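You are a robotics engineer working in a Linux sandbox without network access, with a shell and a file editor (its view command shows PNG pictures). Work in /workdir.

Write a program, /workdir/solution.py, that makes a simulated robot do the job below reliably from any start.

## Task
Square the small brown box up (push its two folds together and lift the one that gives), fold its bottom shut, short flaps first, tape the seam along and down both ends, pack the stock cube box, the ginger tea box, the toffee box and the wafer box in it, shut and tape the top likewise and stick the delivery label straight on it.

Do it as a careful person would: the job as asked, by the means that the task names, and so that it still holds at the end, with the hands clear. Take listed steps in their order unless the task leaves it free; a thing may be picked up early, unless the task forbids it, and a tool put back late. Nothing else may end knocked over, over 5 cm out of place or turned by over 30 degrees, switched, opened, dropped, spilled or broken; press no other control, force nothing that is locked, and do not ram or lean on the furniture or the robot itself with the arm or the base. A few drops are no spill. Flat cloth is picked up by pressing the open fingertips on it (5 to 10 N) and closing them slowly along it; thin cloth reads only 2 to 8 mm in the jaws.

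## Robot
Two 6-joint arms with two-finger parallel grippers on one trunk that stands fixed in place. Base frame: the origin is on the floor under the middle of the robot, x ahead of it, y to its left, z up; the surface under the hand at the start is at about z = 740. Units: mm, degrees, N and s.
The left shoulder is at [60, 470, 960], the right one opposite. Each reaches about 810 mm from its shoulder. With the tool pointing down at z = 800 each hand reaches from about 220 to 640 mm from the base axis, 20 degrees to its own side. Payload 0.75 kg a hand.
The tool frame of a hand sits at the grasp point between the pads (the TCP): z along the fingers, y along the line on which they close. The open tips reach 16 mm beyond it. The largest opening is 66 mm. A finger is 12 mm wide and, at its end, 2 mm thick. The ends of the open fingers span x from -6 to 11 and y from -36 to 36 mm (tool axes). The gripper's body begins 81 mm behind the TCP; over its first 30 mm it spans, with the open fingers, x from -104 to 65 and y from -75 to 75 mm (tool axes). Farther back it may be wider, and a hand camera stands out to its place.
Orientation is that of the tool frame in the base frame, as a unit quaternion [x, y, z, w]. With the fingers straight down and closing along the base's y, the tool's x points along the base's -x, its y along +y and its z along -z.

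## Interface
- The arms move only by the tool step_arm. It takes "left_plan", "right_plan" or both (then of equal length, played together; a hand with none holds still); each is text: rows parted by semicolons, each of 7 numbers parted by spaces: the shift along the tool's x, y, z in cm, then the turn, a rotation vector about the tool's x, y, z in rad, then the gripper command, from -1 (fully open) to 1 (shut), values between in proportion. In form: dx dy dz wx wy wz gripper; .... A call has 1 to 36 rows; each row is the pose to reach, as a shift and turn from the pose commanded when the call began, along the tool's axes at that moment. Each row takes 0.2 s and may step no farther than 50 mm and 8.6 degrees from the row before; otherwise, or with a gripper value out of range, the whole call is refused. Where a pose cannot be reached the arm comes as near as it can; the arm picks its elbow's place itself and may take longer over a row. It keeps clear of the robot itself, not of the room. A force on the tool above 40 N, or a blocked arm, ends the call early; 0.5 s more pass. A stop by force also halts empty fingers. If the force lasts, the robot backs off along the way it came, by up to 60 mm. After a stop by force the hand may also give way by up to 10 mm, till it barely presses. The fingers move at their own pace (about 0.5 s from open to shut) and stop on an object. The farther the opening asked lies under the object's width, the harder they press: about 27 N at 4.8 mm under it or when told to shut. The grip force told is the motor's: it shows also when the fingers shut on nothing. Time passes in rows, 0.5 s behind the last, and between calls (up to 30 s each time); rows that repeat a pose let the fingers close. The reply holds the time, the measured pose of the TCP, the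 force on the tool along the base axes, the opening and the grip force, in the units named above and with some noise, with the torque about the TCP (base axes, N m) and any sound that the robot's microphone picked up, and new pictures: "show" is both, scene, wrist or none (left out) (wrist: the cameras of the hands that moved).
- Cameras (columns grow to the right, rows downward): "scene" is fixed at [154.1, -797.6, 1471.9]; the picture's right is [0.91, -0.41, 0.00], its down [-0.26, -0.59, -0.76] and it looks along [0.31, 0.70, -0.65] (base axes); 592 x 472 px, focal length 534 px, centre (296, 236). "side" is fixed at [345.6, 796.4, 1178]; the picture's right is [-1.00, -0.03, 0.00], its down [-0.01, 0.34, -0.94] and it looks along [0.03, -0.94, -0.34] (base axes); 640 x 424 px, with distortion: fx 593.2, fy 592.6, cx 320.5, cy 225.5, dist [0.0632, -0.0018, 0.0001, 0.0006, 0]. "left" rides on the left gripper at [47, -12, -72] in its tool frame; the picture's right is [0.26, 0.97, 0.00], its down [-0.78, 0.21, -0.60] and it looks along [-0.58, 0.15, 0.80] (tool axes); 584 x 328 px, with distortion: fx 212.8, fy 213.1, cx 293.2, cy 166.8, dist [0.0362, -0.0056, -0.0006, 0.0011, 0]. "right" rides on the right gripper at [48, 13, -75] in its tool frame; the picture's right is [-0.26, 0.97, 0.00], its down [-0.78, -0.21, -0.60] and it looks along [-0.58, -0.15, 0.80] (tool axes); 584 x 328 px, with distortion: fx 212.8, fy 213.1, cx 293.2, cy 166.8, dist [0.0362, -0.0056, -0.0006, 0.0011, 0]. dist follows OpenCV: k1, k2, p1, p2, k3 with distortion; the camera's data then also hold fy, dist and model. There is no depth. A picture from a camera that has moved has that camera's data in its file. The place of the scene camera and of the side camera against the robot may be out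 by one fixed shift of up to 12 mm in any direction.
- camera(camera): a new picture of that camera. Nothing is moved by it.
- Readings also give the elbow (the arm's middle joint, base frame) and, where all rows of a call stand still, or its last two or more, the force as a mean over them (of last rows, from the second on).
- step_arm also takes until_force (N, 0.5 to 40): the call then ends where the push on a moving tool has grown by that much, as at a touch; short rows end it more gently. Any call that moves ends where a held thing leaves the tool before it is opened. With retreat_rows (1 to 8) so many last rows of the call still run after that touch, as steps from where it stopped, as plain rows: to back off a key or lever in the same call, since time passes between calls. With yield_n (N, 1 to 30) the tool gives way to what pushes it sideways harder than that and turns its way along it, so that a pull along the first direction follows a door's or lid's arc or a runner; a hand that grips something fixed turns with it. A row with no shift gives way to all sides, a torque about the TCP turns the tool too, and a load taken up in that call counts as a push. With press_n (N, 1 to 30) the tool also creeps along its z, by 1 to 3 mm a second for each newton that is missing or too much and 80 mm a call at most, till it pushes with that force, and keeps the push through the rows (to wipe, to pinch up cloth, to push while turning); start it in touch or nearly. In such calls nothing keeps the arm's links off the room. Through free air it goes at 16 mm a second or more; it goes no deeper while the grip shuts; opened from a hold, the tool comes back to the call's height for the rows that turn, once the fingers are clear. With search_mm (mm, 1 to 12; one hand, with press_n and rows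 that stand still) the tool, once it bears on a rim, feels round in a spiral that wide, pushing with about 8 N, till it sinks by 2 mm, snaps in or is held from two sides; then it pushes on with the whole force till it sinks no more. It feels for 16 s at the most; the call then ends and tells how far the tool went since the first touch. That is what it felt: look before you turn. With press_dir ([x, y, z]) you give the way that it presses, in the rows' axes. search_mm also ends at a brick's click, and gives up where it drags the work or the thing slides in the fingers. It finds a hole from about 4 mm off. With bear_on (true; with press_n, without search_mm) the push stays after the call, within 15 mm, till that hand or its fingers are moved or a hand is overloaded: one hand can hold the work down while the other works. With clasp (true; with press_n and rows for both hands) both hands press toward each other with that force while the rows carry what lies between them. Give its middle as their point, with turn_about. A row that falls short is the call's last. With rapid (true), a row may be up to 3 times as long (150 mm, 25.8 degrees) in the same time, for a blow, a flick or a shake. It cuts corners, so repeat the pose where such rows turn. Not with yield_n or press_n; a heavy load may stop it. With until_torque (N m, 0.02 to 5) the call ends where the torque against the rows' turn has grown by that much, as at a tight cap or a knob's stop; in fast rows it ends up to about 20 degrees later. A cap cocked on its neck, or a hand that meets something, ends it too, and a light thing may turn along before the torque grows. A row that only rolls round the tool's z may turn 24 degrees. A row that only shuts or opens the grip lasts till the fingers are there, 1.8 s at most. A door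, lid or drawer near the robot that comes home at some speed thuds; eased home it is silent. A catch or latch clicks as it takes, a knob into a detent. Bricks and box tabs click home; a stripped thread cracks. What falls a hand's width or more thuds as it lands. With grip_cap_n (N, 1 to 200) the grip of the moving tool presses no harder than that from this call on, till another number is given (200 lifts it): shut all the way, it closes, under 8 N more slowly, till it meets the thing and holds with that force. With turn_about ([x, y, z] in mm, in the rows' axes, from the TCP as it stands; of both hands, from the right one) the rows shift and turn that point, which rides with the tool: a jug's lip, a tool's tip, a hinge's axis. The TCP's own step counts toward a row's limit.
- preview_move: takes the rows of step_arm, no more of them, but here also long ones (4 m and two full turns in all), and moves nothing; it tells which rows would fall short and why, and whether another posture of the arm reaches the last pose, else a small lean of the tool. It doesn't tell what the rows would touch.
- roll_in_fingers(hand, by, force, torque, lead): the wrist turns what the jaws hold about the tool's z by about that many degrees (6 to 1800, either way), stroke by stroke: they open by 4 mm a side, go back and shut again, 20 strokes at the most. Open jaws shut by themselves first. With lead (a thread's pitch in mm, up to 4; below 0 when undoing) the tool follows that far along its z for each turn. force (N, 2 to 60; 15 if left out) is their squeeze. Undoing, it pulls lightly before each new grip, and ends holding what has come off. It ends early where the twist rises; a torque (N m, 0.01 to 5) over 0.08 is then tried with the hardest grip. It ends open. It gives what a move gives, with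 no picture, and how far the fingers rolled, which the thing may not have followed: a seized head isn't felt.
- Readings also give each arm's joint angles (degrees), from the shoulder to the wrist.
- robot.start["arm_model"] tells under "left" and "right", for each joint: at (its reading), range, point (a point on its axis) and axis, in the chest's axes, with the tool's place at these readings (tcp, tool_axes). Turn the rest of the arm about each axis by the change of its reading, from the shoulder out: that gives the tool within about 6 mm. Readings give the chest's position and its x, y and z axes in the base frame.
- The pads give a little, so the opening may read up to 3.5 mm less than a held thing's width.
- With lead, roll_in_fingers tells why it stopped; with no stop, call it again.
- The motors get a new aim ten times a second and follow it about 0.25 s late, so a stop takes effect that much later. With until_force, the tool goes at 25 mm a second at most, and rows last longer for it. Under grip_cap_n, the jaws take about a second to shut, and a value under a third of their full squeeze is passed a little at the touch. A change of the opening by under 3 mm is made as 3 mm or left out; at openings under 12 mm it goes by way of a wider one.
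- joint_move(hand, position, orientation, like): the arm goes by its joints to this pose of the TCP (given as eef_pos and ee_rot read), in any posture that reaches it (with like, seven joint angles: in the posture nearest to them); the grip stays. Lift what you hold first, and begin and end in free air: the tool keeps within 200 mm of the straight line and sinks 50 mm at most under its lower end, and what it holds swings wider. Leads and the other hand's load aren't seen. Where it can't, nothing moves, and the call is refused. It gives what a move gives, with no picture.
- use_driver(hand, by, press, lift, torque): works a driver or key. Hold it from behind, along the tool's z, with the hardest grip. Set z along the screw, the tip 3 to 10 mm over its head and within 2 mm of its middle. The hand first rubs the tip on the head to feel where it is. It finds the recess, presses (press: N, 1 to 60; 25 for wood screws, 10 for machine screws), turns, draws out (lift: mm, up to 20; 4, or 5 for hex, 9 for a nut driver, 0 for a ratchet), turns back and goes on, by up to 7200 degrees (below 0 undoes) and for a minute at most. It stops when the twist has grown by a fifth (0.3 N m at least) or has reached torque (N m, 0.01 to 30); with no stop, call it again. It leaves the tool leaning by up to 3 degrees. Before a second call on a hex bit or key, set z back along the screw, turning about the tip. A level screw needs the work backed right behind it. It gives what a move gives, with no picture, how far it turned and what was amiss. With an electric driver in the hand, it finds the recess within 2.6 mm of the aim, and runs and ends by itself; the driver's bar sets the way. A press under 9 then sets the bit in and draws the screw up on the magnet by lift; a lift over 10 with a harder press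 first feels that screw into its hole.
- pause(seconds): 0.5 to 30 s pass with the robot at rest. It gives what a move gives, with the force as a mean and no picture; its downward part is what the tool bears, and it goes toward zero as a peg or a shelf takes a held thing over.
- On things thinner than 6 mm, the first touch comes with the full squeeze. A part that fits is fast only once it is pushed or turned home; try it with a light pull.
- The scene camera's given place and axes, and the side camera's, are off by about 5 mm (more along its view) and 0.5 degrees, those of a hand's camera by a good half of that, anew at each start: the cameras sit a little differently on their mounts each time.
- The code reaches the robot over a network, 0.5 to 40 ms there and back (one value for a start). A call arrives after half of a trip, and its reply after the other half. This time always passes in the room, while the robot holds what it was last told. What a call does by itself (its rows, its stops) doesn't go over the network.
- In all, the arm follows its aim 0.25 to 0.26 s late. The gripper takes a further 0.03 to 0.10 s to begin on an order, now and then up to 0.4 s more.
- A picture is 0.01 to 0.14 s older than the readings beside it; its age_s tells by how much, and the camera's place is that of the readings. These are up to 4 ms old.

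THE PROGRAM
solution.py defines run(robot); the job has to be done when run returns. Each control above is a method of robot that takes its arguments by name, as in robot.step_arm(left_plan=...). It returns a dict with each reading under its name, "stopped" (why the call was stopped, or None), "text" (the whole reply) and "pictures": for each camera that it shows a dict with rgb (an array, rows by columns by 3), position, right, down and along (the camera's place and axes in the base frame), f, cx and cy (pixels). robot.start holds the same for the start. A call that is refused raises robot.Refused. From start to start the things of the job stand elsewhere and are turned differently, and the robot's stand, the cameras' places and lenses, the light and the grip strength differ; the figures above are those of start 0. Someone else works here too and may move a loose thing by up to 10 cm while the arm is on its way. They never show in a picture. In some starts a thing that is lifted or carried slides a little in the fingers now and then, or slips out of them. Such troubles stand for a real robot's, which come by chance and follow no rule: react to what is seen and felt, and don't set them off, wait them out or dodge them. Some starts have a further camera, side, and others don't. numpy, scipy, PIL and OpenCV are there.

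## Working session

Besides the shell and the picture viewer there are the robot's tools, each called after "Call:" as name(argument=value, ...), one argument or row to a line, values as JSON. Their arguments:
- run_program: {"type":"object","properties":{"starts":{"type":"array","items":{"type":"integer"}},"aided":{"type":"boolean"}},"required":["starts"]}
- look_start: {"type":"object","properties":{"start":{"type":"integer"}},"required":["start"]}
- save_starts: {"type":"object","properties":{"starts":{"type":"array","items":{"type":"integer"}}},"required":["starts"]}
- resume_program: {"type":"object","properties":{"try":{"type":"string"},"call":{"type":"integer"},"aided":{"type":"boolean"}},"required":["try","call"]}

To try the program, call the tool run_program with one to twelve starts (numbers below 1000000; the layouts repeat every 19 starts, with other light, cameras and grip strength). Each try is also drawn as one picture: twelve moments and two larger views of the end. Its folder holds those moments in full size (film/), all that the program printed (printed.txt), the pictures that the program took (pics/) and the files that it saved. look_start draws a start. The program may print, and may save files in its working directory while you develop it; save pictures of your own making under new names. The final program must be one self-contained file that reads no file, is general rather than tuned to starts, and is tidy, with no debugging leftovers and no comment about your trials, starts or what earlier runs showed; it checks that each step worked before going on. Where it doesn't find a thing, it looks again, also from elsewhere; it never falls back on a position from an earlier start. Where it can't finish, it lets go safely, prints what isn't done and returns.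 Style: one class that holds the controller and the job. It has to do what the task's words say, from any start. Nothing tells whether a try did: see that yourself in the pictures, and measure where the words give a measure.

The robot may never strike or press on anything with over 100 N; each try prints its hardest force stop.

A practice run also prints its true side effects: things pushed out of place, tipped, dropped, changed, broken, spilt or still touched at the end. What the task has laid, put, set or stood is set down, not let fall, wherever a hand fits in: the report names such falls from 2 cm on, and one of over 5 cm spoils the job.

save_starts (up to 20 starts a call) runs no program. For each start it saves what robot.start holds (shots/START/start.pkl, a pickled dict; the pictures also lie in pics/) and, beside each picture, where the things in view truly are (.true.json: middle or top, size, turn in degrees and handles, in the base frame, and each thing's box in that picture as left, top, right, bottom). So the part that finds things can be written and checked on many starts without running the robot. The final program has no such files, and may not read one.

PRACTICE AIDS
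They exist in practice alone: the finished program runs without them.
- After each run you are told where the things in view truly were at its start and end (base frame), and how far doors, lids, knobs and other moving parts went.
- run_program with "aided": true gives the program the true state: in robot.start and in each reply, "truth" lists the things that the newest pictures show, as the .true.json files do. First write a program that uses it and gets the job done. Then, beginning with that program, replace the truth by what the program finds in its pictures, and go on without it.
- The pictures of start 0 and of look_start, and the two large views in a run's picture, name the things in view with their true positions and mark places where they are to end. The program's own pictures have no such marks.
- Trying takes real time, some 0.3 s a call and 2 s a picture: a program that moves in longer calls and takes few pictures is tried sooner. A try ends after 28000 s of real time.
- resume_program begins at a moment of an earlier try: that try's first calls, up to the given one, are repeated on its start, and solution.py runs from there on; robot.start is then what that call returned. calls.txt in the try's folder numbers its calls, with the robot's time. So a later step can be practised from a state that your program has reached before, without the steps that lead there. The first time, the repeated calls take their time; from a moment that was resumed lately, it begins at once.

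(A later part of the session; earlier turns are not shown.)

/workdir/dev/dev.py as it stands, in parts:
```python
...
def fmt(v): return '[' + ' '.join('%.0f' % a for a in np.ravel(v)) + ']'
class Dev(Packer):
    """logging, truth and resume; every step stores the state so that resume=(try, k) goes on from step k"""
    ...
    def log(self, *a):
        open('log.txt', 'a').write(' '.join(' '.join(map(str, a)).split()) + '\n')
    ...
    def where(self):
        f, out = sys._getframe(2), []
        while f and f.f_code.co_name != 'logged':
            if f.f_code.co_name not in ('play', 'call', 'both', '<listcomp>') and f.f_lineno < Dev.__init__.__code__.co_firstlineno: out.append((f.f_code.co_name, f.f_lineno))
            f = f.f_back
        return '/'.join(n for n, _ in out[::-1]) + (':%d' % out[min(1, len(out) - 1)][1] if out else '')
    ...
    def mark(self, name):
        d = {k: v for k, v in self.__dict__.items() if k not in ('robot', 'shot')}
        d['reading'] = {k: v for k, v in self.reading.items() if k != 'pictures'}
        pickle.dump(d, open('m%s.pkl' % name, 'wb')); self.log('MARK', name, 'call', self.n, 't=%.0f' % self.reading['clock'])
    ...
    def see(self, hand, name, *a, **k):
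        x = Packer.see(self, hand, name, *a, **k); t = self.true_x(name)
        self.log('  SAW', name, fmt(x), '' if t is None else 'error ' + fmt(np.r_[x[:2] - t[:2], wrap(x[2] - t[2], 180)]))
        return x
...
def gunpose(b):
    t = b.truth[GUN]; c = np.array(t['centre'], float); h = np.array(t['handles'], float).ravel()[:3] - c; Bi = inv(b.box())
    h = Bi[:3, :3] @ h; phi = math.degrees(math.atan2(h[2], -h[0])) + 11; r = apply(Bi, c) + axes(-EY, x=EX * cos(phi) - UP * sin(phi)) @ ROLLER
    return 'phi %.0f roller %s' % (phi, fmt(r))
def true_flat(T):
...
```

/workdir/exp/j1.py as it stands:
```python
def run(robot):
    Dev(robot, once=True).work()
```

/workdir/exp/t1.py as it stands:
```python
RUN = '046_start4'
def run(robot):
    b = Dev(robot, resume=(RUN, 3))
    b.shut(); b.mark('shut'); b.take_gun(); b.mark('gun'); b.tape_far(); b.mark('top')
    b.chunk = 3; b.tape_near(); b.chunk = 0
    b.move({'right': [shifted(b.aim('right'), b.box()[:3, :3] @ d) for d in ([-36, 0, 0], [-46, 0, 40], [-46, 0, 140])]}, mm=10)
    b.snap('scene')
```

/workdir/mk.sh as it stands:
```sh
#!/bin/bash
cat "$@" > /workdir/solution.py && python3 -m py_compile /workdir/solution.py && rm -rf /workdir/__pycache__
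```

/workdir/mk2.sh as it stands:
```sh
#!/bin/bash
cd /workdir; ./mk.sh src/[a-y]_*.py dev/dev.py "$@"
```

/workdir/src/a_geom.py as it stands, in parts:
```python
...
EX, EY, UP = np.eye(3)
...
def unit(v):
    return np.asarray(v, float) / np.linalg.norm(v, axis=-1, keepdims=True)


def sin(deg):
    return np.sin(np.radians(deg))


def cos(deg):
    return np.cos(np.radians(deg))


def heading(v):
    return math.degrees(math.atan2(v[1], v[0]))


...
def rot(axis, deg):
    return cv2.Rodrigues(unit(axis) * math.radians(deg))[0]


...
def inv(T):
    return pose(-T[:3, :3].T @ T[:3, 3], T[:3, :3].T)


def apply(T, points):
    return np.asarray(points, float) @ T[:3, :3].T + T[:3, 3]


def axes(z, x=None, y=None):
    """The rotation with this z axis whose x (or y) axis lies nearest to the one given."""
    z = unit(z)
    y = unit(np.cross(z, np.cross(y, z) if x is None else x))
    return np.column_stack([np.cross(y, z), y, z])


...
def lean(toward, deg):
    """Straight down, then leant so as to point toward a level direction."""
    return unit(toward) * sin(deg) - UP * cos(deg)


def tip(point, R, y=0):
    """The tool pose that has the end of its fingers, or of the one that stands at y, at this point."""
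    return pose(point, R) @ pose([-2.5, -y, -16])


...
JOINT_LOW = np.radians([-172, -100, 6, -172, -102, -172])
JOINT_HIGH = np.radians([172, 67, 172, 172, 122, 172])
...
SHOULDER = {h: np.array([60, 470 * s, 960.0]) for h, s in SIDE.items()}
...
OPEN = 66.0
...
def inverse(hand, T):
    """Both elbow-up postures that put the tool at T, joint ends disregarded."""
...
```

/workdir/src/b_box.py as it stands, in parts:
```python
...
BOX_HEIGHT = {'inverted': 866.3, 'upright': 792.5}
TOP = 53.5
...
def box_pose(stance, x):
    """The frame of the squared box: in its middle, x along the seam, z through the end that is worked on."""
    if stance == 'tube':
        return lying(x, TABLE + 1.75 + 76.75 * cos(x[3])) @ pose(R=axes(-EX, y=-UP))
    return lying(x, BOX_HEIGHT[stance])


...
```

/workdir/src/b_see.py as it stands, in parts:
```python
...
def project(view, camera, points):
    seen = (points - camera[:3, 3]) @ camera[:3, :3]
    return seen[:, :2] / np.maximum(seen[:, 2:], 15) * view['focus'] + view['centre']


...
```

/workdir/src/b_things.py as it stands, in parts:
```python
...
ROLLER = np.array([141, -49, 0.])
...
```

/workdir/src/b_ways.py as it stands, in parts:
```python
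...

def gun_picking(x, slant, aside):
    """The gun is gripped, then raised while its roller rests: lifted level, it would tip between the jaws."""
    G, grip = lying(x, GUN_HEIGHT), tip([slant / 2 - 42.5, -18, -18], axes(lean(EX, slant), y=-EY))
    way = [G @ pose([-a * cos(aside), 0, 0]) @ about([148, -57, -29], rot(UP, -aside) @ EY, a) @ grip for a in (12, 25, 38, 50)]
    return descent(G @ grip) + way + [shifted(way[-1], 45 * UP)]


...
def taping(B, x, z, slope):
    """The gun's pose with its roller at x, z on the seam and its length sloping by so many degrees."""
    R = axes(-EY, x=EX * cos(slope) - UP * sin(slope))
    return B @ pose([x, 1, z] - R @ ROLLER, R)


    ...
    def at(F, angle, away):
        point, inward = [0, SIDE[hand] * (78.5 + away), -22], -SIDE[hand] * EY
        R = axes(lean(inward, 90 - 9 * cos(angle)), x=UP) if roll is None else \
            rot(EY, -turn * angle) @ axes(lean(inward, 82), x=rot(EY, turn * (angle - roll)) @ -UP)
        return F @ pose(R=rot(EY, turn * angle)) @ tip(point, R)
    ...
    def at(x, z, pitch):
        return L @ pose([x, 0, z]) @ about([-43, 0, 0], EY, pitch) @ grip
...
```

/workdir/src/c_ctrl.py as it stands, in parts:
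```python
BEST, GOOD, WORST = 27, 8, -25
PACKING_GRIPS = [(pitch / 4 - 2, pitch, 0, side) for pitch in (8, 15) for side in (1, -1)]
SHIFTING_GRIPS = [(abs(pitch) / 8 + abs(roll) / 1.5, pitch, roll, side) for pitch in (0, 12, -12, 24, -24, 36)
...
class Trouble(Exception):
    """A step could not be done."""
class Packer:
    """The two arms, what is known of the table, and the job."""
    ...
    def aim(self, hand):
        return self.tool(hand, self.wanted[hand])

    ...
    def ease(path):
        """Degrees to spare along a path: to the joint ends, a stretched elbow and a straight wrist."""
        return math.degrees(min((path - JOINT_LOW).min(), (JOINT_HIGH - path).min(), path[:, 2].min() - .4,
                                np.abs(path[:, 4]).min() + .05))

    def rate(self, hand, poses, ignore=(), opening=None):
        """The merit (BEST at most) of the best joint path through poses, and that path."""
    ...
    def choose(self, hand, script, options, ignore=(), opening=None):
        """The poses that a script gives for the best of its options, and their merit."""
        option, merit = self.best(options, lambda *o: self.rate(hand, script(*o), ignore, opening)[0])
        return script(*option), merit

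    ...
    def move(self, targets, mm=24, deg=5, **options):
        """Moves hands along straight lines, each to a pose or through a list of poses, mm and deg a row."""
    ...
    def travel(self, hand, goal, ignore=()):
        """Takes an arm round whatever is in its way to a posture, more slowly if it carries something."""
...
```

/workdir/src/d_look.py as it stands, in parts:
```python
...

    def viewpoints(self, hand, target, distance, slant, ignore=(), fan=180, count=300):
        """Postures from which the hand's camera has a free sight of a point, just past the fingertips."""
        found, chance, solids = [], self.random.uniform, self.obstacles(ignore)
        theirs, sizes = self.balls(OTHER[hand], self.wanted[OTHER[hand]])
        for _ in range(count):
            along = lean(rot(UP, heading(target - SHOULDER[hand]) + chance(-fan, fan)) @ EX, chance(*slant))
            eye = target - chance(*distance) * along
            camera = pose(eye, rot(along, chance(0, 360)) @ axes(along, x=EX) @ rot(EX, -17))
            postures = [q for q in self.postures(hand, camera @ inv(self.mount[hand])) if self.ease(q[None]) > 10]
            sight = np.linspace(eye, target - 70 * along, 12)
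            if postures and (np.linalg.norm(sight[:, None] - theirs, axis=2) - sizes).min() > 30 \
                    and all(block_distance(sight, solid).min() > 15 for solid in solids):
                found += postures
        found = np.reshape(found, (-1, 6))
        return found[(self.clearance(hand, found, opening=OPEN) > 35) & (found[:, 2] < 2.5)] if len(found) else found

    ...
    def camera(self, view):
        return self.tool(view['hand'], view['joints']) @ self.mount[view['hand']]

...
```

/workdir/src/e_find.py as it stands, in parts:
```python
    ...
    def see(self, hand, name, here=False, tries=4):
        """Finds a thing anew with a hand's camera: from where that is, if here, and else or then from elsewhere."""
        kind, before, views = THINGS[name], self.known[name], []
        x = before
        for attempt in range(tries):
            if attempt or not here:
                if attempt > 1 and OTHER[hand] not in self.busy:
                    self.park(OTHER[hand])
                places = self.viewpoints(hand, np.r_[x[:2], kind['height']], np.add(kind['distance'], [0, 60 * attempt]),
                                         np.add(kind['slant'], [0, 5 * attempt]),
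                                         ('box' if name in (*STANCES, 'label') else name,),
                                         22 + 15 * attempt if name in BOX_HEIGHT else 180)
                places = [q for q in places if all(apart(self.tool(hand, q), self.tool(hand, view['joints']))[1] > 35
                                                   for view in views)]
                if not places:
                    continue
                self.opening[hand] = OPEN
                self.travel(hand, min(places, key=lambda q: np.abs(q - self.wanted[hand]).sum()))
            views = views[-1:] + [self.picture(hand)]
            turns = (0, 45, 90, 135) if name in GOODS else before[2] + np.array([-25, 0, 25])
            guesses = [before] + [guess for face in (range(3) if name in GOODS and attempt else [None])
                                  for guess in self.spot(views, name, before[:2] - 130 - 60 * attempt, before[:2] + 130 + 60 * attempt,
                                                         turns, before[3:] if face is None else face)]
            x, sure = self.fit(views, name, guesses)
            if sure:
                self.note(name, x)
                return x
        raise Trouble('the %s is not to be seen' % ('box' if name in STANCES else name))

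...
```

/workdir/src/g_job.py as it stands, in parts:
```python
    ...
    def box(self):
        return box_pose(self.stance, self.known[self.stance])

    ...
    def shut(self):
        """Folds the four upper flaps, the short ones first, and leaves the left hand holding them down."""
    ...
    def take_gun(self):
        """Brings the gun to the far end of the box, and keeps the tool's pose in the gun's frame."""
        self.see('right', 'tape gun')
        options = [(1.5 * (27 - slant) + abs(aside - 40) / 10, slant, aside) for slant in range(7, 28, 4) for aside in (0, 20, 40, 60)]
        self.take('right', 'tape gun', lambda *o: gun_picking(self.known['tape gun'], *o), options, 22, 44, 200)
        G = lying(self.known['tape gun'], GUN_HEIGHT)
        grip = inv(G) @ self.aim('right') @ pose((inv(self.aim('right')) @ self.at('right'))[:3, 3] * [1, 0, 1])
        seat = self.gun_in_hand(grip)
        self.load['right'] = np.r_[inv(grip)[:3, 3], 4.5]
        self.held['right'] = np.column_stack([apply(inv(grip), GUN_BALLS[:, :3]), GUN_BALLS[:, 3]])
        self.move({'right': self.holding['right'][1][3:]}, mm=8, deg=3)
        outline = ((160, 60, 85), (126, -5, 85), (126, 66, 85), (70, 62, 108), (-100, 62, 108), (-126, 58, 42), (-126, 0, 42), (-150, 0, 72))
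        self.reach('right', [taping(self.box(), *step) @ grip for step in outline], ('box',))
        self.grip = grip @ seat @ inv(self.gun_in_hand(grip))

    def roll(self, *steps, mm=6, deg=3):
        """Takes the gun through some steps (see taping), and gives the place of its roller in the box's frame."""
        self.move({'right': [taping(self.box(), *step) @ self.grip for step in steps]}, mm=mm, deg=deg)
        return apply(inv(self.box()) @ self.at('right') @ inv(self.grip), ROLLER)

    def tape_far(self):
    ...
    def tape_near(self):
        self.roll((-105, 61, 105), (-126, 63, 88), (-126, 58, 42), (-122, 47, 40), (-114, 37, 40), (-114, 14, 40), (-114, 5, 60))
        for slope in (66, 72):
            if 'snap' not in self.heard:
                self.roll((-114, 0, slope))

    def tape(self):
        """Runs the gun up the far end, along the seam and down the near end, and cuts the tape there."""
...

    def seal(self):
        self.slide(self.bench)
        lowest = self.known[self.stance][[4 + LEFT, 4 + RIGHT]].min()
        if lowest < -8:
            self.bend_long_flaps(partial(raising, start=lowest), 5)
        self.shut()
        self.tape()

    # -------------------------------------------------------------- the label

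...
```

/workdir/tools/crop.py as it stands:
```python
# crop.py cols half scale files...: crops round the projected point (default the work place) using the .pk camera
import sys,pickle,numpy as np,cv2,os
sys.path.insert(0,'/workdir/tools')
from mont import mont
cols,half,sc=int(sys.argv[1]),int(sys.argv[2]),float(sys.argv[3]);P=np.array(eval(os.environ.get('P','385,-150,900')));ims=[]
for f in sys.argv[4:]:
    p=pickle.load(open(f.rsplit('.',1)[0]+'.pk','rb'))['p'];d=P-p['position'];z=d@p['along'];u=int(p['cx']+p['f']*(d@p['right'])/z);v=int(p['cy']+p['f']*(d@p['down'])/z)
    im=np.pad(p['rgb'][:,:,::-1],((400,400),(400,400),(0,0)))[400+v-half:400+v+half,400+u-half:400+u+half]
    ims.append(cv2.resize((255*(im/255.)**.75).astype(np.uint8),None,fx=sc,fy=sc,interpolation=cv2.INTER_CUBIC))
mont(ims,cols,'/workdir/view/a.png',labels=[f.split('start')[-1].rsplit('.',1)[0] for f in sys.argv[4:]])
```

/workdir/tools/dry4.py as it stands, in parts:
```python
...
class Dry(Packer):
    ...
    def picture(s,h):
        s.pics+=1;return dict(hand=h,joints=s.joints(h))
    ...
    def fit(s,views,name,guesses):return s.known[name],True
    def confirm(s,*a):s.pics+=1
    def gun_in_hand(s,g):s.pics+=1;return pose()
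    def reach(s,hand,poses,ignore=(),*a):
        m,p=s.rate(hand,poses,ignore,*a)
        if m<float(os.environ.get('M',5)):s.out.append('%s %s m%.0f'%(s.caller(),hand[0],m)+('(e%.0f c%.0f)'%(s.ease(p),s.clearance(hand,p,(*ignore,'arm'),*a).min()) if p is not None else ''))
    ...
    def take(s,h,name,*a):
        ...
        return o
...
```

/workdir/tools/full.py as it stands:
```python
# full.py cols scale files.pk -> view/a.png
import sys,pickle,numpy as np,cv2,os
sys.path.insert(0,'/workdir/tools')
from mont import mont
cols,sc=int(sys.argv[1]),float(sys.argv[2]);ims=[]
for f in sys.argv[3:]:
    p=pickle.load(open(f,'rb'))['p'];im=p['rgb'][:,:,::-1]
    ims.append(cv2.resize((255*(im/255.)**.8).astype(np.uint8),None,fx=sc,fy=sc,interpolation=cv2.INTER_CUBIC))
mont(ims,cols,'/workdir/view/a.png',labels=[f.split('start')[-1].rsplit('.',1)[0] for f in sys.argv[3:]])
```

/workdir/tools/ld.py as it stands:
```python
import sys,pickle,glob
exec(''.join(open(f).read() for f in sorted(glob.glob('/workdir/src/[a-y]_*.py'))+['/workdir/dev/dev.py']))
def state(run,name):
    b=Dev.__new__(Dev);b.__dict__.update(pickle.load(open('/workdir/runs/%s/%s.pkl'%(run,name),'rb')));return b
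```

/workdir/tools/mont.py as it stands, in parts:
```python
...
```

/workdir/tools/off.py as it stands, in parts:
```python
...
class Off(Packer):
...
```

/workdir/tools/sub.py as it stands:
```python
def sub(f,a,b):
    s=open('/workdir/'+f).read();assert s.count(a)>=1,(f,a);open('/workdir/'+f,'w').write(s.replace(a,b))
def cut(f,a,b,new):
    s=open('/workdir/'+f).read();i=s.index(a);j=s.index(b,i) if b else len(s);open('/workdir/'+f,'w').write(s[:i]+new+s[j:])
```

```bash
cd /workdir && cat > /tmp/a.py <<'EOF'
exec(open('/workdir/tools/off.py').read())
b=Off()
for stance in ('inverted','upright'):
  for bench in ([390,-146,-6],[370,-140,-12],[405,-160,0]):
    B=box_pose(stance,bench);print(stance,bench)
    for slant in (11,19,27):
        grip=tip([slant / 2 - 42.5, -18, -18], axes(lean(EX, slant), y=-EY));o=[]
        for st in ((160,60,85),(126,-5,85),(126,66,85),(100,62,100),(70,62,108),(0,62,108),(-100,62,108),(-126,62,88),(-126,58,42),(-126,0,42)):
            qs=inverse('right',taping(B,*st)@grip)
            if not qs:o.append('none');continue
            q=max(qs,key=lambda q:b.ease(q[None]));m=np.degrees(np.minimum(q-JOINT_LOW,JOINT_HIGH-q));m[2]=min(m[2],np.degrees(q[2]-.4))
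            o.append('%3.0f/%d'%(b.ease(q[None]),m.argmin()))
        print('  ',slant,' '.join(o))
EOF
python3 /tmp/a.py
```

```text
inverted [390, -146, -6]
   11  38/1  41/1  45/1  38/1  38/1  50/1  57/2  44/2  22/2  16/2
   19  38/1  42/1  46/1  37/1  37/1  50/1  60/4  48/2  22/2  19/2
   27  37/2  43/1  45/1  35/2  34/1  49/1  58/4  47/2  27/2  22/2
inverted [370, -140, -12]
   11  47/1  48/1  53/1  47/1  46/1  57/1  51/2  37/2  27/2  22/2
   19  48/1  50/1  54/1  47/1  46/1  57/1  55/2  33/2  31/2  25/2
   27  47/1  50/1  53/1  45/1  44/1  56/1  57/2  35/2  36/2  30/2
inverted [405, -160, 0]
   11  29/1  34/1  38/1  30/1  30/1  44/1  50/4  47/2  18/2  11/2
   19  27/2  36/1  38/1  27/2  28/1  44/1  50/4  51/2  17/2  13/2
   27  21/2  37/1  36/2  17/2  17/2  42/4  49/4  55/2   8/2  15/2
upright [390, -146, -6]
   11  34/1  34/1  41/1  34/1  33/1  44/1  51/2  35/2  15/2  13/2
   19  36/1  36/1  42/1  34/1  33/1  45/1  55/2  39/2  17/2  14/2
   27  36/1  38/1  43/1  34/1  32/1  45/1  60/1  42/2  21/2  17/2
upright [370, -140, -12]
   11  42/1  40/1  48/1  42/1  41/1  51/1  44/2  32/2  21/2  19/2
   19  44/1  43/1  49/1  42/1  41/1  51/1  48/2  35/2  24/2  22/2
   27  45/1  45/1  50/1  42/1  41/1  51/1  53/2  30/2  29/2  25/2
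upright [405, -160, 0]
   11  27/1  28/1  34/1  27/1  26/1  39/1  51/4  39/2  10/2   7/2
   19  28/1  31/1  36/1  27/1  26/1  39/1  53/4  42/2  11/2   7/2
   27  29/1  32/1  37/1  26/1  24/1  39/1  54/4  45/2  14/2   9/2
```

```bash
cd /workdir && cat > /tmp/a.py <<'EOF'
exec(open('/workdir/tools/off.py').read())
b=Off()
S=((126,-5,85),(126,66,85),(100,62,100),(70,62,108),(0,62,108),(-50,62,108),(-100,62,108),(-126,62,88),(-126,60,65),(-126,58,42),(-126,0,42),(-126,0,60))
for stance in ('inverted','upright'):
  for bench in ([390,-146,-6],):
    B=box_pose(stance,bench);print(stance,bench)
    for slant in (11,27):
        grip=tip([slant / 2 - 42.5, -18, -18], axes(lean(EX, slant), y=-EY));o=[]
        print(slant,' '.join(fmt(np.degrees(inverse('right',taping(B,*st)@grip)[0][3:])) for st in S))
EOF
python3 /tmp/a.py
```

```text
inverted [390, -146, -6]
11 [88 66 -116] [83 67 -103] [82 71 -87] [83 72 -81] [86 68 -89] [89 66 -93] [91 62 -95] [95 48 -112] [111 29 -144] [179 24 132] [180 42 132] [141 35 179]
27 [67 60 -98] [62 66 -86] [62 76 -71] [64 79 -66] [66 72 -72] [68 68 -75] [69 64 -76] [64 44 -82] [43 16 -75] [-102 24 60] [-129 31 90] [146 6 180]
upright [390, -146, -6]
11 [93 66 -128] [88 66 -116] [86 70 -99] [87 71 -93] [91 68 -102] [95 66 -107] [99 63 -111] [109 52 -133] [135 39 -173] [180 47 132] [180 67 132] [153 54 162]
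27 [74 57 -111] [67 60 -99] [66 70 -83] [67 73 -77] [70 67 -85] [73 63 -88] [76 59 -91] [80 40 -104] [115 12 -149] [-135 34 97] [-148 48 114] [172 25 153]
```

```bash
cd /workdir && python3 - <<'EOF'
exec(open('/workdir/tools/sub.py').read())
cut('src/g_job.py',"        self.see('right', 'tape gun')\n        options","        self.take('right', 'tape gun'","""        def course(grip):
            return [taping(self.box(), *step) @ grip for step in TAPING_OUTLINE]
        self.see('right', 'tape gun')
        costs = {slant: 44 - slant - self.rate('right', course(gun_grip(slant)), ('box',))[0] for slant in (19, 15, 11, 7)}
        options = [(cost + abs(aside - 40) / 10, slant, aside) for slant, cost in costs.items() for aside in (0, 20, 40, 60)]
""")
cut('src/g_job.py',"        outline = ((160","        self.grip = grip @","        self.reach('right', course(grip), ('box',))\n")
sub('src/b_ways.py',"def gun_picking(","""def gun_grip(slant):
    return tip([slant / 2 - 42.5, -18, -18], axes(lean(EX, slant), y=-EY))


def gun_picking(""")
sub('src/b_ways.py',"GUN_HEIGHT), tip([slant / 2 - 42.5, -18, -18], axes(lean(EX, slant), y=-EY))","GUN_HEIGHT), gun_grip(slant)")
sub('src/c_ctrl.py',"PACKING_GRIPS =","TAPING_OUTLINE = ((160, 60, 85), (126, -2, 85), (126, 66, 85), (70, 62, 108), (-100, 62, 108), (-126, 62, 88), (-126, 60, 65),\n                  (-126, 58, 42), (-126, 0, 42), (-150, 0, 72))\nPACKING_GRIPS =")
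sub('src/g_job.py',"(-126, 63, 88), (-126, 58, 42)","(-126, 63, 88), (-126, 61, 72), (-126, 60, 57), (-126, 58, 42)")
sub('src/g_job.py',"(-114, 14, 40), (-114, 5, 60)","(-114, 14, 40), (-114, 10, 50), (-114, 5, 60)")
EOF
./mk2.sh exp/j1.py; python3 tools/dry4.py 0 1 4 10 14 2>&1 | tail -30; ./mk2.sh exp/t1.py
```

```text
0 t963 n307 p51 cpu10 | 
1 t931 n295 p49 cpu10 | 
4 t1005 n316 p51 cpu9 | 
10 t953 n295 p49 cpu9 | r waf[-24, -9, 1]
14 t988 n314 p51 cpu10 | plan:1127 l m-17(e22 c-5); plan:1127 l m-15(e22 c-5); HIT take:1137 feeder -5; HIT take:1138 feeder -5; HIT take:1140 feeder -10; HIT lift_goods:1180 feeder -12
```

Call:
resume_program(
  try="046_start4",
  call=77,
  aided=true,
)

```text
start 4: the program ran to its end; ended at 434 s after 85 calls; force stops 0; side effects: order carton front bottom is still touched; order gun is still touched; picture: runs/047_start4/film.png
truly, at the start (base frame, mm): small brown box middle [401.0, -155.0, 742.0], turned -88.0 degrees; stock cube box middle [257.0, 144.0, 755.0], turned -22.0 degrees; small brown box inside top [356.0, -157.0, 818.0], turned -88.0 degrees; ginger tea box middle [259.0, 260.0, 760.0], turned 14.0 degrees; toffee box middle [431.0, 62.0, 756.0], turned 32.0 degrees; wafer box middle [412.0, 204.0, 759.0], turned -18.0 degrees; delivery label middle [546.0, 127.0, 815.0], turned -71.0 degrees; small brown box left wall middle [399.0, -120.0, 748.0], turned to 2.0 degrees (shut 90.0, open 0.0); small brown box left bottom flap middle [315.0, -124.0, 748.0], turned to 0.0 degrees (shut 90.0, open 0.0); small brown box front bottom flap middle [312.0, -159.0, 742.0], turned to 0.0 degrees (shut 90.0, open 0.0); small brown box left top flap middle [484.0, -117.0, 748.0], turned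 to 0.0 degrees (shut 90.0, open 0.0); small brown box front top flap middle [490.0, -152.0, 742.0], turned to 0.0 degrees (shut 90.0, open 0.0); small brown box back wall middle [407.0, -305.0, 751.0], turned to 178.0 degrees (shut 90.0, open 0.0); small brown box back bottom flap middle [318.0, -309.0, 751.0], turned to 0.0 degrees (shut 90.0, open 0.0); small brown box back top flap middle [496.0, -302.0, 751.0], turned to 0.0 degrees (shut 90.0, open 0.0); label feeder middle [570.0, 135.0, 777.0], turned -71.0 degrees
truly, at the end (base frame, mm): small brown box middle [376.0, -72.0, 866.0], turned 170.0 degrees; stock cube box middle [257.0, 144.0, 755.0], turned -22.0 degrees; small brown box inside top [363.0, -147.0, 911.0], turned 170.0 degrees; ginger tea box middle [259.0, 260.0, 760.0], turned 14.0 degrees; toffee box middle [431.0, 62.0, 756.0], turned 32.0 degrees; wafer box middle [412.0, 204.0, 759.0], turned -18.0 degrees; delivery label middle [546.0, 127.0, 815.0], turned -71.0 degrees; small brown box front bottom flap middle [370.0, -109.0, 917.0], turned to 90.3 degrees (shut 90.0, open 0.0); red tape gun middle [178.0, -113.0, 1142.0], turned -8.0 degrees; small brown box left bottom flap middle [435.0, -160.0, 913.0], turned to 90.0 degrees (shut 90.0, open 0.0); small brown box back bottom flap middle [355.0, -185.0, 917.0], turned to 90.2 degrees (shut 90.0, open 0.0); small brown box left wall middle [473.0, -167.0, 866.0], turned to 89.7 degrees (shut 90.0, open 0.0); small brown box right bottom flap middle [290.0, -134.0, 913.0], turned to 90.0 degrees (shut 90.0, open 0.0); small brown box front top flap middle [376.0, -73.0, 778.0], turned to 2.6 degrees (shut 90.0, open 0.0); small brown box back wall middle [349.0, -223.0, 866.0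], turned to 90.3 degrees (shut 90.0, open 0.0); small brown box left top flap middle [473.0, -167.0, 782.0], turned to 0.0 degrees (shut 90.0, open 0.0)
truly, parts that move: small brown box left wall turns from 90 (shut) to 0 (open) degrees: 2 at the start, 2 to 89.7 on the way, 89.7 at the end; small brown box left bottom flap turns from 90 (shut) to 0 (open) degrees: 0 at the start, 0 to 124.1 on the way, 90 at the end; small brown box front bottom flap turns from 90 (shut) to 0 (open) degrees: 0 at the start, -1.5 to 90.3 on the way, 90.3 at the end; small brown box left top flap turns from 90 (shut) to 0 (open) degrees: 0 at the start, 0 to 0 on the way, 0 at the end; small brown box front top flap turns from 90 (shut) to 0 (open) degrees: 0 at the start, -0.5 to 3.6 on the way, 2.6 at the end; small brown box back wall turns from 90 (shut) to 0 (open) degrees: 178 at the start, 90.3 to 178 on the way, 90.3 at the end; small brown box back bottom flap turns from 90 (shut) to 0 (open) degrees: 0 at the start, -10.7 to 90.3 on the way, 90.2 at the end; small brown box back top flap turns from 90 (shut) to 0 (open) degrees: 0 at the start, -1.4 to 2.2 on the way, 0.6 at the end
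```

```bash
cd /workdir && ./lg 047_start4 120 170 | sed -E 's/tape_(near|far)\/roll:[0-9]+ \| //; s/R \[[-0-9 ]+\] //'; grep MARK runs/047_start4/log.txt; P=300,-140,900 python3 tools/crop.py 1 90 4 runs/047_start4/16*.pk
```

```text
120 _run_module_as_main/_run_code/<module>/take_gun/take:1140 | e[-2 -2 -2] F[1 1 2] w44.1
121 _run_module_as_main/_run_code/<module>/take_gun/take/jaws:1141 | e[-2 -2 -3] F[1 -2 4] w21.8
fit 122 _run_module_as_main/_run_code/<module>/take_gun/gun_in_hand:1457 [0.3 1.2 1.3] hits [48] of [108] doubt 0.2
123 _run_module_as_main/_run_code/<module>/take_gun:1460 | e[-1 1 -2] F[-1 0 -7] w21.8 | red t [439 -541 913] y14 t52
124 _run_module_as_main/_run_code/<module>/take_gun/reach/travel:872 | e[2 1 -6] F[1 0 -6] w21.8 | red t [439 -350 1226] y84 t41
125 _run_module_as_main/_run_code/<module>/take_gun/reach/travel:872 | e[1 0 -4] F[0 0 -1] w21.8 | red t [578 -472 1354] y67 t89
126 _run_module_as_main/_run_code/<module>/take_gun/reach/travel:872 | e[1 1 -4] F[-1 1 -3] w21.8 | red t [558 -178 1065] y14 t92
127 _run_module_as_main/_run_code/<module>/take_gun/reach/travel:872 | e[1 0 -6] F[-3 -1 -3] w21.8 | red t [558 -178 1063] y10 t92
fit 128 _run_module_as_main/_run_code/<module>/take_gun/gun_in_hand:1462 [ 0.3 -0.2 -2.1] hits [32] of [84] doubt 0.3
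MARK gun call 128
129 _run_module_as_main/_run_code/<module>/e[2 0 -7] F[6 2 -5] w21.8 | phi 86 roller [131 -7 -10]
130 _run_module_as_main/_run_code/<module>/e[7 -4 -6] F[10 0 -5] w21.8 | phi 83 roller [118 -10 -10]
131 _run_module_as_main/_run_code/<module>/e[6 -3 -10] F[4 -1 -8] w21.8 | phi 82 roller [119 -9 32]
132 _run_module_as_main/_run_code/<module>/e[2 -1 4] F[7 1 2] w21.8 | phi 110 roller [20 -7 64]
> 132 heard: rip, rip, rip, rip
133 _run_module_as_main/_run_code/<module>/tape_far:1478 | L [425 -84 936] e[3 -2 26] F[3 -2 15] | red t [482 -166 1049] y171 t90
134 _run_module_as_main/_run_code/<module>/e[2 0 3] F[5 0 2] w21.8 | phi 111 roller [-93 -6 65]
> 134 heard: rip, rip, rip
MARK top call 134
135 _run_module_as_main/_run_code/<module>/e[0 1 2] F[4 1 1] w21.8 | phi 109 roller [-106 -5 64]
> 135 heard: rip
136 _run_module_as_main/_run_code/<module>/e[-1 3 -3] F[2 2 -1] w21.8 | phi 108 roller [-122 -4 62]
137 _run_module_as_main/_run_code/<module>/e[0 2 -3] F[3 2 -3] w21.8 | phi 104 roller [-125 -4 60]
138 _run_module_as_main/_run_code/<module>/e[0 2 -4] F[3 3 -2] w21.8 | phi 100 roller [-131 -5 57]
139 _run_module_as_main/_run_code/<module>/e[1 1 -7] F[4 3 -3] w21.8 | phi 95 roller [-132 -5 55]
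140 _run_module_as_main/_run_code/<module>/e[1 1 -6] F[4 3 -3] w21.8 | phi 91 roller [-134 -6 55]
141 _run_module_as_main/_run_code/<module>/e[0 2 -6] F[4 3 -2] w21.8 | phi 86 roller [-136 -5 54]
142 _run_module_as_main/_run_code/<module>/e[1 1 -5] F[4 4 -3] w21.8 | phi 80 roller [-135 -3 49]
143 _run_module_as_main/_run_code/<module>/e[2 2 -6] F[4 3 -3] w21.8 | phi 75 roller [-134 -2 50]
144 _run_module_as_main/_run_code/<module>/e[2 1 -5] F[2 3 -3] w21.8 | phi 71 roller [-135 -2 48]
145 _run_module_as_main/_run_code/<module>/e[2 2 -4] F[2 3 -3] w21.8 | phi 66 roller [-134 -2 48]
146 _run_module_as_main/_run_code/<module>/e[1 1 -4] F[3 3 -3] w21.8 | phi 65 roller [-135 -1 48]
147 _run_module_as_main/_run_code/<module>/e[2 1 -5] F[3 5 -3] w21.8 | phi 64 roller [-134 -3 46]
148 _run_module_as_main/_run_code/<module>/e[2 1 -6] F[0 5 -3] w21.8 | phi 63 roller [-135 -2 48]
149 _run_module_as_main/_run_code/<module>/e[1 1 -6] F[1 2 -3] w21.8 | phi 60 roller [-135 -2 47]
150 _run_module_as_main/_run_code/<module>/e[2 2 -4] F[0 0 -2] w21.8 | phi 55 roller [-133 -2 47]
151 _run_module_as_main/_run_code/<module>/e[1 0 -3] F[1 0 -2] w21.8 | phi 51 roller [-133 -3 46]
152 _run_module_as_main/_run_code/<module>/e[1 0 -3] F[0 1 -2] w21.8 | phi 46 roller [-135 -3 46]
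153 _run_module_as_main/_run_code/<module>/e[0 1 -3] F[-3 0 -2] w21.8 | phi 43 roller [-134 -3 38]
154 _run_module_as_main/_run_code/<module>/e[-2 1 -3] F[-2 0 -2] w22.2 | phi 45 roller [-135 -3 23]
155 _run_module_as_main/_run_code/<module>/e[-2 1 -4] F[-3 1 -1] w22.2 | phi 45 roller [-133 -4 7]
156 _run_module_as_main/_run_code/<module>/e[-2 1 -5] F[-6 3 -7] w22.2 | phi 47 roller [-133 -3 -7]
157 _run_module_as_main/_run_code/<module>/e[-3 0 -6] F[-4 1 -7] w22.2 | phi 52 roller [-136 -6 -8]
> 157 heard: snap
158 _run_module_as_main/_run_code/<module>/e[-5 2 -2] F[-8 2 -5] w22.2 | phi 57 roller [-140 -4 -5]
159 _run_module_as_main/_run_code/<module>/e[-6 2 2] F[-8 1 -2] w22.2 | phi 63 roller [-145 -4 -3]
160 _run_module_as_main/_run_code/<module>/e[-6 3 4] F[-8 2 -1] w22.6 | phi 67 roller [-147 -4 -2]
161 _run_module_as_main/_run_code/<module>:75 | e[0 2 -8] F[1 1 -7] w22.2 | red t [178 -113 1142] y-8 t91
MARK shut call 110 t=328
MARK gun call 128 t=380
MARK top call 134 t=400
```

View /workdir/view/a.png

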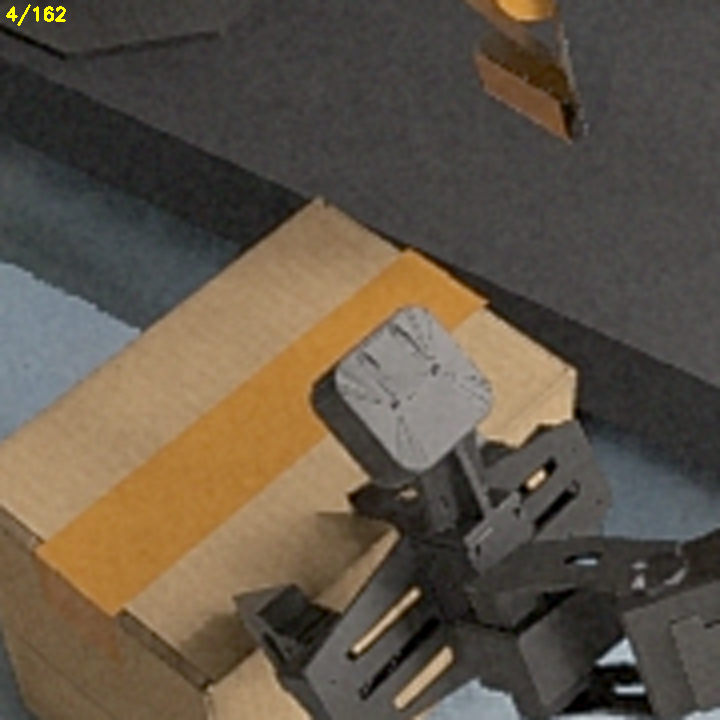

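```bash
cd /workdir && python3 - <<'EOF'
exec(open('/workdir/tools/sub.py').read())
sub('src/d_look.py','''ignore=(), fan=180, count=300):
        """Postures from which the hand's camera has a free sight of a point, just past the fingertips."""''','''ignore=(), headings=(0, 360), below=-17, count=300):
        """Postures from which the hand's camera has a free sight of a point, so many degrees below its axis."""''')
sub('src/d_look.py',"heading(target - SHOULDER[hand]) + chance(-fan, fan)","chance(*headings)")
sub('src/d_look.py',"rot(EX, -17))","rot(EX, below))")
sub('src/e_find.py',"""                                         22 + 15 * attempt if name in BOX_HEIGHT else 180)""","""                                         heading(x[:2] - SHOULDER[hand][:2]) + np.array([-fan, fan]))""")
sub('src/e_find.py',"                places = self.viewpoints(hand, np.r_","                fan = 22 + 15 * attempt if name in BOX_HEIGHT else 180\n                places = self.viewpoints(hand, np.r_")
sub('src/g_job.py',"    def seal(self):",'''    def strip(self, end):
        """How far the tape reaches down one end of the box, and what share of the seam beside that end it covers."""
        def covered(points):
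            pixels = np.array([project(view, self.camera(view), apply(B, points + y * EY)) for y in (-8, 8, -48, 48)]).T[::-1]
            hue = map_coordinates(cv2.blur(view['layers'][0] - view['layers'][1], (3, 3)), pixels, order=1)
            self.log('hue', end, fmt(100 * (hue[:, :2].min(1) - hue[:, 2:].max(1))))
            return hue[:, :2].min(1) - hue[:, 2:].max(1) > .12
        B = self.box()
        places = self.viewpoints('right', apply(B, [113 * end, 0, 35]), (170, 260), (30, 55), ('box',),
                                 heading(-end * B[:3, 0]) + np.array([-35, 35]), 22, 1000)
        if not len(places):
            raise Trouble('the tape is not to be seen')
        self.opening['right'] = OPEN
        self.travel('right', min(places, key=lambda q: np.abs(q - self.wanted['right']).sum()))
        view = self.picture('right')
        leg = covered(np.array([(113.5 * end, 0, z) for z in range(42, -40, -5)]))
        return 9 + 5 * leg.sum(), covered(np.array([(x * end, 0, TOP) for x in range(0, 101, 10)])).mean()

    def seal(self):''')
sub('dev/dev.py',"('play', 'call', 'both', '<listcomp>')","('play', 'call', 'both', '<listcomp>', '_run_module_as_main', '_run_code', '<module>')")
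sub('tools/dry4.py',"    def confirm(s,*a)","""    def strip(s,end):
        try:Packer.strip(s,end)
        except KeyError:return 60,1
    def confirm(s,*a)""")
sub('src/g_job.py',"        self.shut()\n        self.tape()\n","        self.shut()\n        self.tape()\n        self.strip(1), self.strip(-1)\n")
EOF
cat > exp/t1.py <<'EOF'
RUN = '046_start1'
def run(robot):
    b = Dev(robot, resume=(RUN, 3))
    b.shut(); b.mark('shut'); b.take_gun(); b.mark('gun'); b.tape_far(); b.mark('top')
    b.chunk = 7; b.tape_near(); b.chunk = 0
    b.take_gun = b.tape_far = b.tape_near = lambda: 0
    b.tape(); b.log(b.strip(1), b.strip(-1))
EOF
./mk2.sh exp/j1.py; python3 tools/dry4.py 0 1 4 2>&1 | tail -30; ./mk2.sh exp/t1.py
```

```text
0 t998 n317 p55 cpu11 | 
1 t946 n299 p53 cpu11 | 
4 t1021 n319 p55 cpu10 | 
```

Call:
resume_program(
  try="046_start1",
  call=79,
  aided=true,
)

```text
start 1: the program ran to its end; ended at 448 s after 77 calls; force stops 0; side effects: none; picture: runs/048_start1/film.png
truly, at the start (base frame, mm): stock cube box middle [301.0, 81.0, 755.0], turned 11.0 degrees; small brown box inside top [327.0, -147.0, 818.0], turned -64.0 degrees; ginger tea box middle [289.0, 215.0, 760.0], turned 27.0 degrees; toffee box middle [429.0, 60.0, 756.0], turned 164.0 degrees; wafer box middle [425.0, 203.0, 759.0], turned 168.0 degrees; delivery label middle [573.0, 167.0, 815.0], turned -78.0 degrees; small brown box left wall middle [352.0, -96.0, 748.0], turned to 2.0 degrees (shut 90.0, open 0.0); small brown box back wall middle [432.0, -263.0, 751.0], turned to 178.0 degrees (shut 90.0, open 0.0); small brown box front bottom flap middle [288.0, -166.0, 742.0], turned to 0.0 degrees (shut 90.0, open 0.0); small brown box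 front top flap middle [448.0, -90.0, 742.0], turned to 0.0 degrees (shut 90.0, open 0.0); small brown box left bottom flap middle [276.0, -133.0, 748.0], turned to 0.0 degrees (shut 90.0, open 0.0); small brown box left top flap middle [429.0, -60.0, 748.0], turned to 0.0 degrees (shut 90.0, open 0.0); small brown box back bottom flap middle [352.0, -302.0, 751.0], turned to 0.0 degrees (shut 90.0, open 0.0); small brown box back top flap middle [513.0, -225.0, 751.0], turned to 0.0 degrees (shut 90.0, open 0.0); small brown box right wall middle [448.0, -295.0, 744.0], turned to 2.0 degrees (shut 90.0, open 0.0); small brown box right bottom flap middle [371.0, -332.0, 744.0], turned to -0.0 degrees (shut 90.0, open 0.0)
truly, at the end (base frame, mm): small brown box middle [386.0, -57.0, 866.0], turned 172.0 degrees; stock cube box middle [300.0, 83.0, 755.0], turned 11.0 degrees; small brown box inside top [375.0, -134.0, 911.0], turned 172.0 degrees; ginger tea box middle [289.0, 215.0, 760.0], turned 27.0 degrees; toffee box middle [429.0, 62.0, 756.0], turned 164.0 degrees; wafer box middle [425.0, 203.0, 759.0], turned 168.0 degrees; delivery label middle [573.0, 167.0, 815.0], turned -78.0 degrees; small brown box right bottom flap middle [302.0, -124.0, 913.0], turned to 90.0 degrees (shut 90.0, open 0.0); small brown box front bottom flap middle [380.0, -95.0, 917.0], turned to 90.3 degrees (shut 90.0, open 0.0); small brown box right wall middle [264.0, -119.0, 866.0], turned to 89.7 degrees (shut 90.0, open 0.0); small brown box left bottom flap middle [448.0, -143.0, 913.0], turned to 90.0 degrees (shut 90.0, open 0.0); small brown box back bottom flap middle [370.0, -172.0, 917.0], turned to 90.3 degrees (shut 90.0, open 0.0); small brown box left wall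 middle [486.0, -148.0, 866.0], turned to 89.7 degrees (shut 90.0, open 0.0); small brown box right top flap middle [264.0, -119.0, 782.0], turned to 0.0 degrees (shut 90.0, open 0.0); small brown box front top flap middle [385.0, -58.0, 778.0], turned to 0.2 degrees (shut 90.0, open 0.0); small brown box back wall middle [365.0, -210.0, 866.0], turned to 90.3 degrees (shut 90.0, open 0.0)
truly, parts that move: small brown box left wall turns from 90 (shut) to 0 (open) degrees: 2 at the start, 2 to 92.9 on the way, 89.7 at the end; small brown box back wall turns from 90 (shut) to 0 (open) degrees: 178 at the start, 87.1 to 178 on the way, 90.3 at the end; small brown box front bottom flap turns from 90 (shut) to 0 (open) degrees: 0 at the start, -0.8 to 90.3 on the way, 90.3 at the end; small brown box front top flap turns from 90 (shut) to 0 (open) degrees: 0 at the start, -0.7 to 1.9 on the way, 0.2 at the end; small brown box left bottom flap turns from 90 (shut) to 0 (open) degrees: 0 at the start, 0 to 128.9 on the way, 90 at the end; small brown box left top flap turns from 90 (shut) to 0 (open) degrees: 0 at the start, 0 to 0 on the way, 0 at the end; small brown box back bottom flap turns from 90 (shut) to 0 (open) degrees: 0 at the start, -9 to 90.3 on the way, 90.3 at the end; small brown box back top flap turns from 90 (shut) to 0 (open) degrees: 0 at the start, -0.5 to 3.5 on the way, 3.5 at the end
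```

```bash
cd /workdir && ./lg 048_start1 121 143 travel | sed -E 's/tape_(near|far)\/roll:[0-9]+ \| //; s/R \[[-0-9 ]+\] //'; grep -E "MARK|^hue|^\(" runs/048_start1/log.txt; python3 tools/full.py 2 1 $(ls runs/048_start1/1*.pk | tail -2)
```

```text
121 take_gun/take/jaws:1142 | e[-1 0 -1] F[1 2 10] w21.8
fit 122 take_gun/gun_in_hand:1458 [0. 5.2 2. ] hits [49] of [123] doubt 0.2
123 take_gun:1461 | e[-1 1 -4] F[1 0 -6] w21.8 | red t [466 -503 914] y26 t49
fit 126 take_gun/gun_in_hand:1463 [-0.3 5.6 2.9] hits [60] of [79] doubt 0.2
MARK gun call 126
127 e[1 0 -8] F[3 0 -3] w21.8 | phi 87 roller [132 5 -10]
128 e[5 -4 -6] F[10 1 -4] w22.4 | phi 81 roller [127 2 -10]
129 e[4 -3 -9] F[4 -1 -6] w22.1 | phi 81 roller [126 4 34]
> 129 heard: rip
130 e[2 -1 4] F[8 2 1] w21.8 | ftf 0 | phi 111 roller [23 5 66]
> 130 heard: rip, snap, rip
131 tape_far:1479 | L [428 -75 934] e[2 -4 24] F[1 -1 13] | red t [493 -149 1053] y-166 t83
> 131 heard: rip
132 e[1 0 4] F[5 0 0] w21.8 | phi 110 roller [-86 1 66]
> 132 heard: snap, rip, rip
MARK top call 132
133 e[-1 1 -3] F[3 2 -3] w21.8 | phi 107 roller [-118 2 60]
> 133 heard: rip
134 e[2 1 -4] F[5 3 -4] w21.8 | phi 96 roller [-123 1 57]
135 e[1 2 -4] F[4 3 -4] w21.8 | phi 86 roller [-133 2 56]
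136 e[2 2 -5] F[2 3 -4] w21.8 | phi 74 roller [-133 2 54]
137 e[0 2 -4] F[2 4 -3] w21.8 | phi 62 roller [-134 2 50]
138 e[1 1 -4] F[0 -1 -2] w21.8 | phi 51 roller [-134 0 46]
139 e[1 1 -3] F[1 0 -1] w21.8 | phi 42 roller [-130 -1 36]
140 e[-1 1 -3] F[-3 0 -1] w21.8 | phi 43 roller [-127 0 1]
141 e[-4 1 -3] F[-3 1 -7] w21.8 | phi 55 roller [-131 -1 -2]
> 141 heard: snap
142 e[-7 3 2] F[-7 1 -1] w22.1 | phi 64 roller [-138 1 0]
143 tape:1493 | e[0 1 -6] F[0 0 -6] w22.1 | red t [185 -104 1047] y-29 t81
MARK shut call 111 t=328
MARK gun call 126 t=366
MARK top call 132 t=386
hue 1 [37 32 34 34 35 33 35 32 33 31 25 9 0 -1 -1 1 0]
hue 1 [-6 -5 -4 -6 -12 -15 60 51 31 6 -14]
hue -1 [-4 -1 -2 1 -1 -1 -0 -1 -0 -0 -0 -3 -3 -1 -1 -1 -0]
hue -1 [47 47 37 35 35 39 51 58 64 68 72]
(np.int64(64), np.float64(0.2727272727272727)) (np.int64(9), np.float64(1.0))
```

View /workdir/view/a.png

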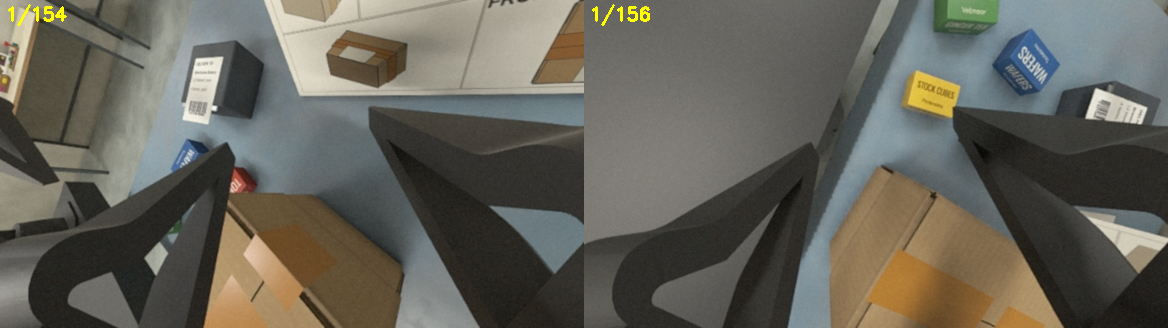

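```bash
cd /workdir && python3 - <<'EOF'
exec(open('/workdir/tools/sub.py').read())
sub('dev/dev.py',"    return 'phi %.0f roller %s' % (phi, fmt(r))","    return 'phi %.0f t%.0f roller %s fk %s' % (phi, t['tilt'], fmt(r), fmt(apply(Bi @ b.at('right') @ inv(b.grip), ROLLER)))")
sub('dev/dev.py',"r = apply(Bi, c) + axes(-EY, x=EX * cos(phi) - UP * sin(phi)) @ ROLLER","zz = cos(t['tilt']); r = apply(Bi, c) + Rotation.align_vectors([unit(h), [0, -1, zz]], [unit([-88, -18, 0]), UP], weights=[10, 1])[0].apply(ROLLER)")
EOF
cat > exp/t2.py <<'EOF'
def run(robot):
    b = Dev(robot, resume=('048_start1', 'gun'))
    b.roll((138, -2, 85), mm=12); b.roll((110, -2, 85), mm=5)
    low = 45 - b.roll((110, 45, 85))[2]
    b.chunk = 2
    b.roll((112, 62 + low, 90), (100, 59, 102), (80, 59, 108), (30, 59, 108))
    b.chunk = 0
    b.aside, _ = b.choose('left', partial(holding_aside, b.aim('left'), b.box()), [(0, 0), (4, 8), (8, 16)], ('box',))
    b.move({'left': b.aside[1:]}, mm=10)
    b.chunk = 3; b.roll((-80, 59, 108)); b.chunk = 0
    b.roll((-105, 61, 105), (-126, 63, 88), (-126, 61, 72), (-126, 60, 57), (-126, 58, 42)); b.mark('corner')
    b.chunk = 3; b.roll((-120, 49, 40), (-106, 41, 40), (-106, 14, 40), (-108, 10, 50), (-112, 5, 58)); b.chunk = 0
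    b.take_gun = b.tape_far = b.tape_near = lambda: 0
    b.tape(); b.log(b.strip(-1))
EOF
./mk2.sh exp/t2.py; cat > lt <<'EOF'
#!/bin/bash
/workdir/lg $1 $2 $3 "${4:-travel}" | sed -E 's/[a-z_\/]*roll:[0-9]+ \| //; s/R \[[-0-9 ]+\] //; s/e\[[-0-9 ]+\] //; s/roller //; s/ \|//g' | tr '\n' '~' | sed -E 's/~> [0-9]+ heard:/ </g' | tr '~' '\n'
EOF
chmod +x lt
```

```text
(no output)
```

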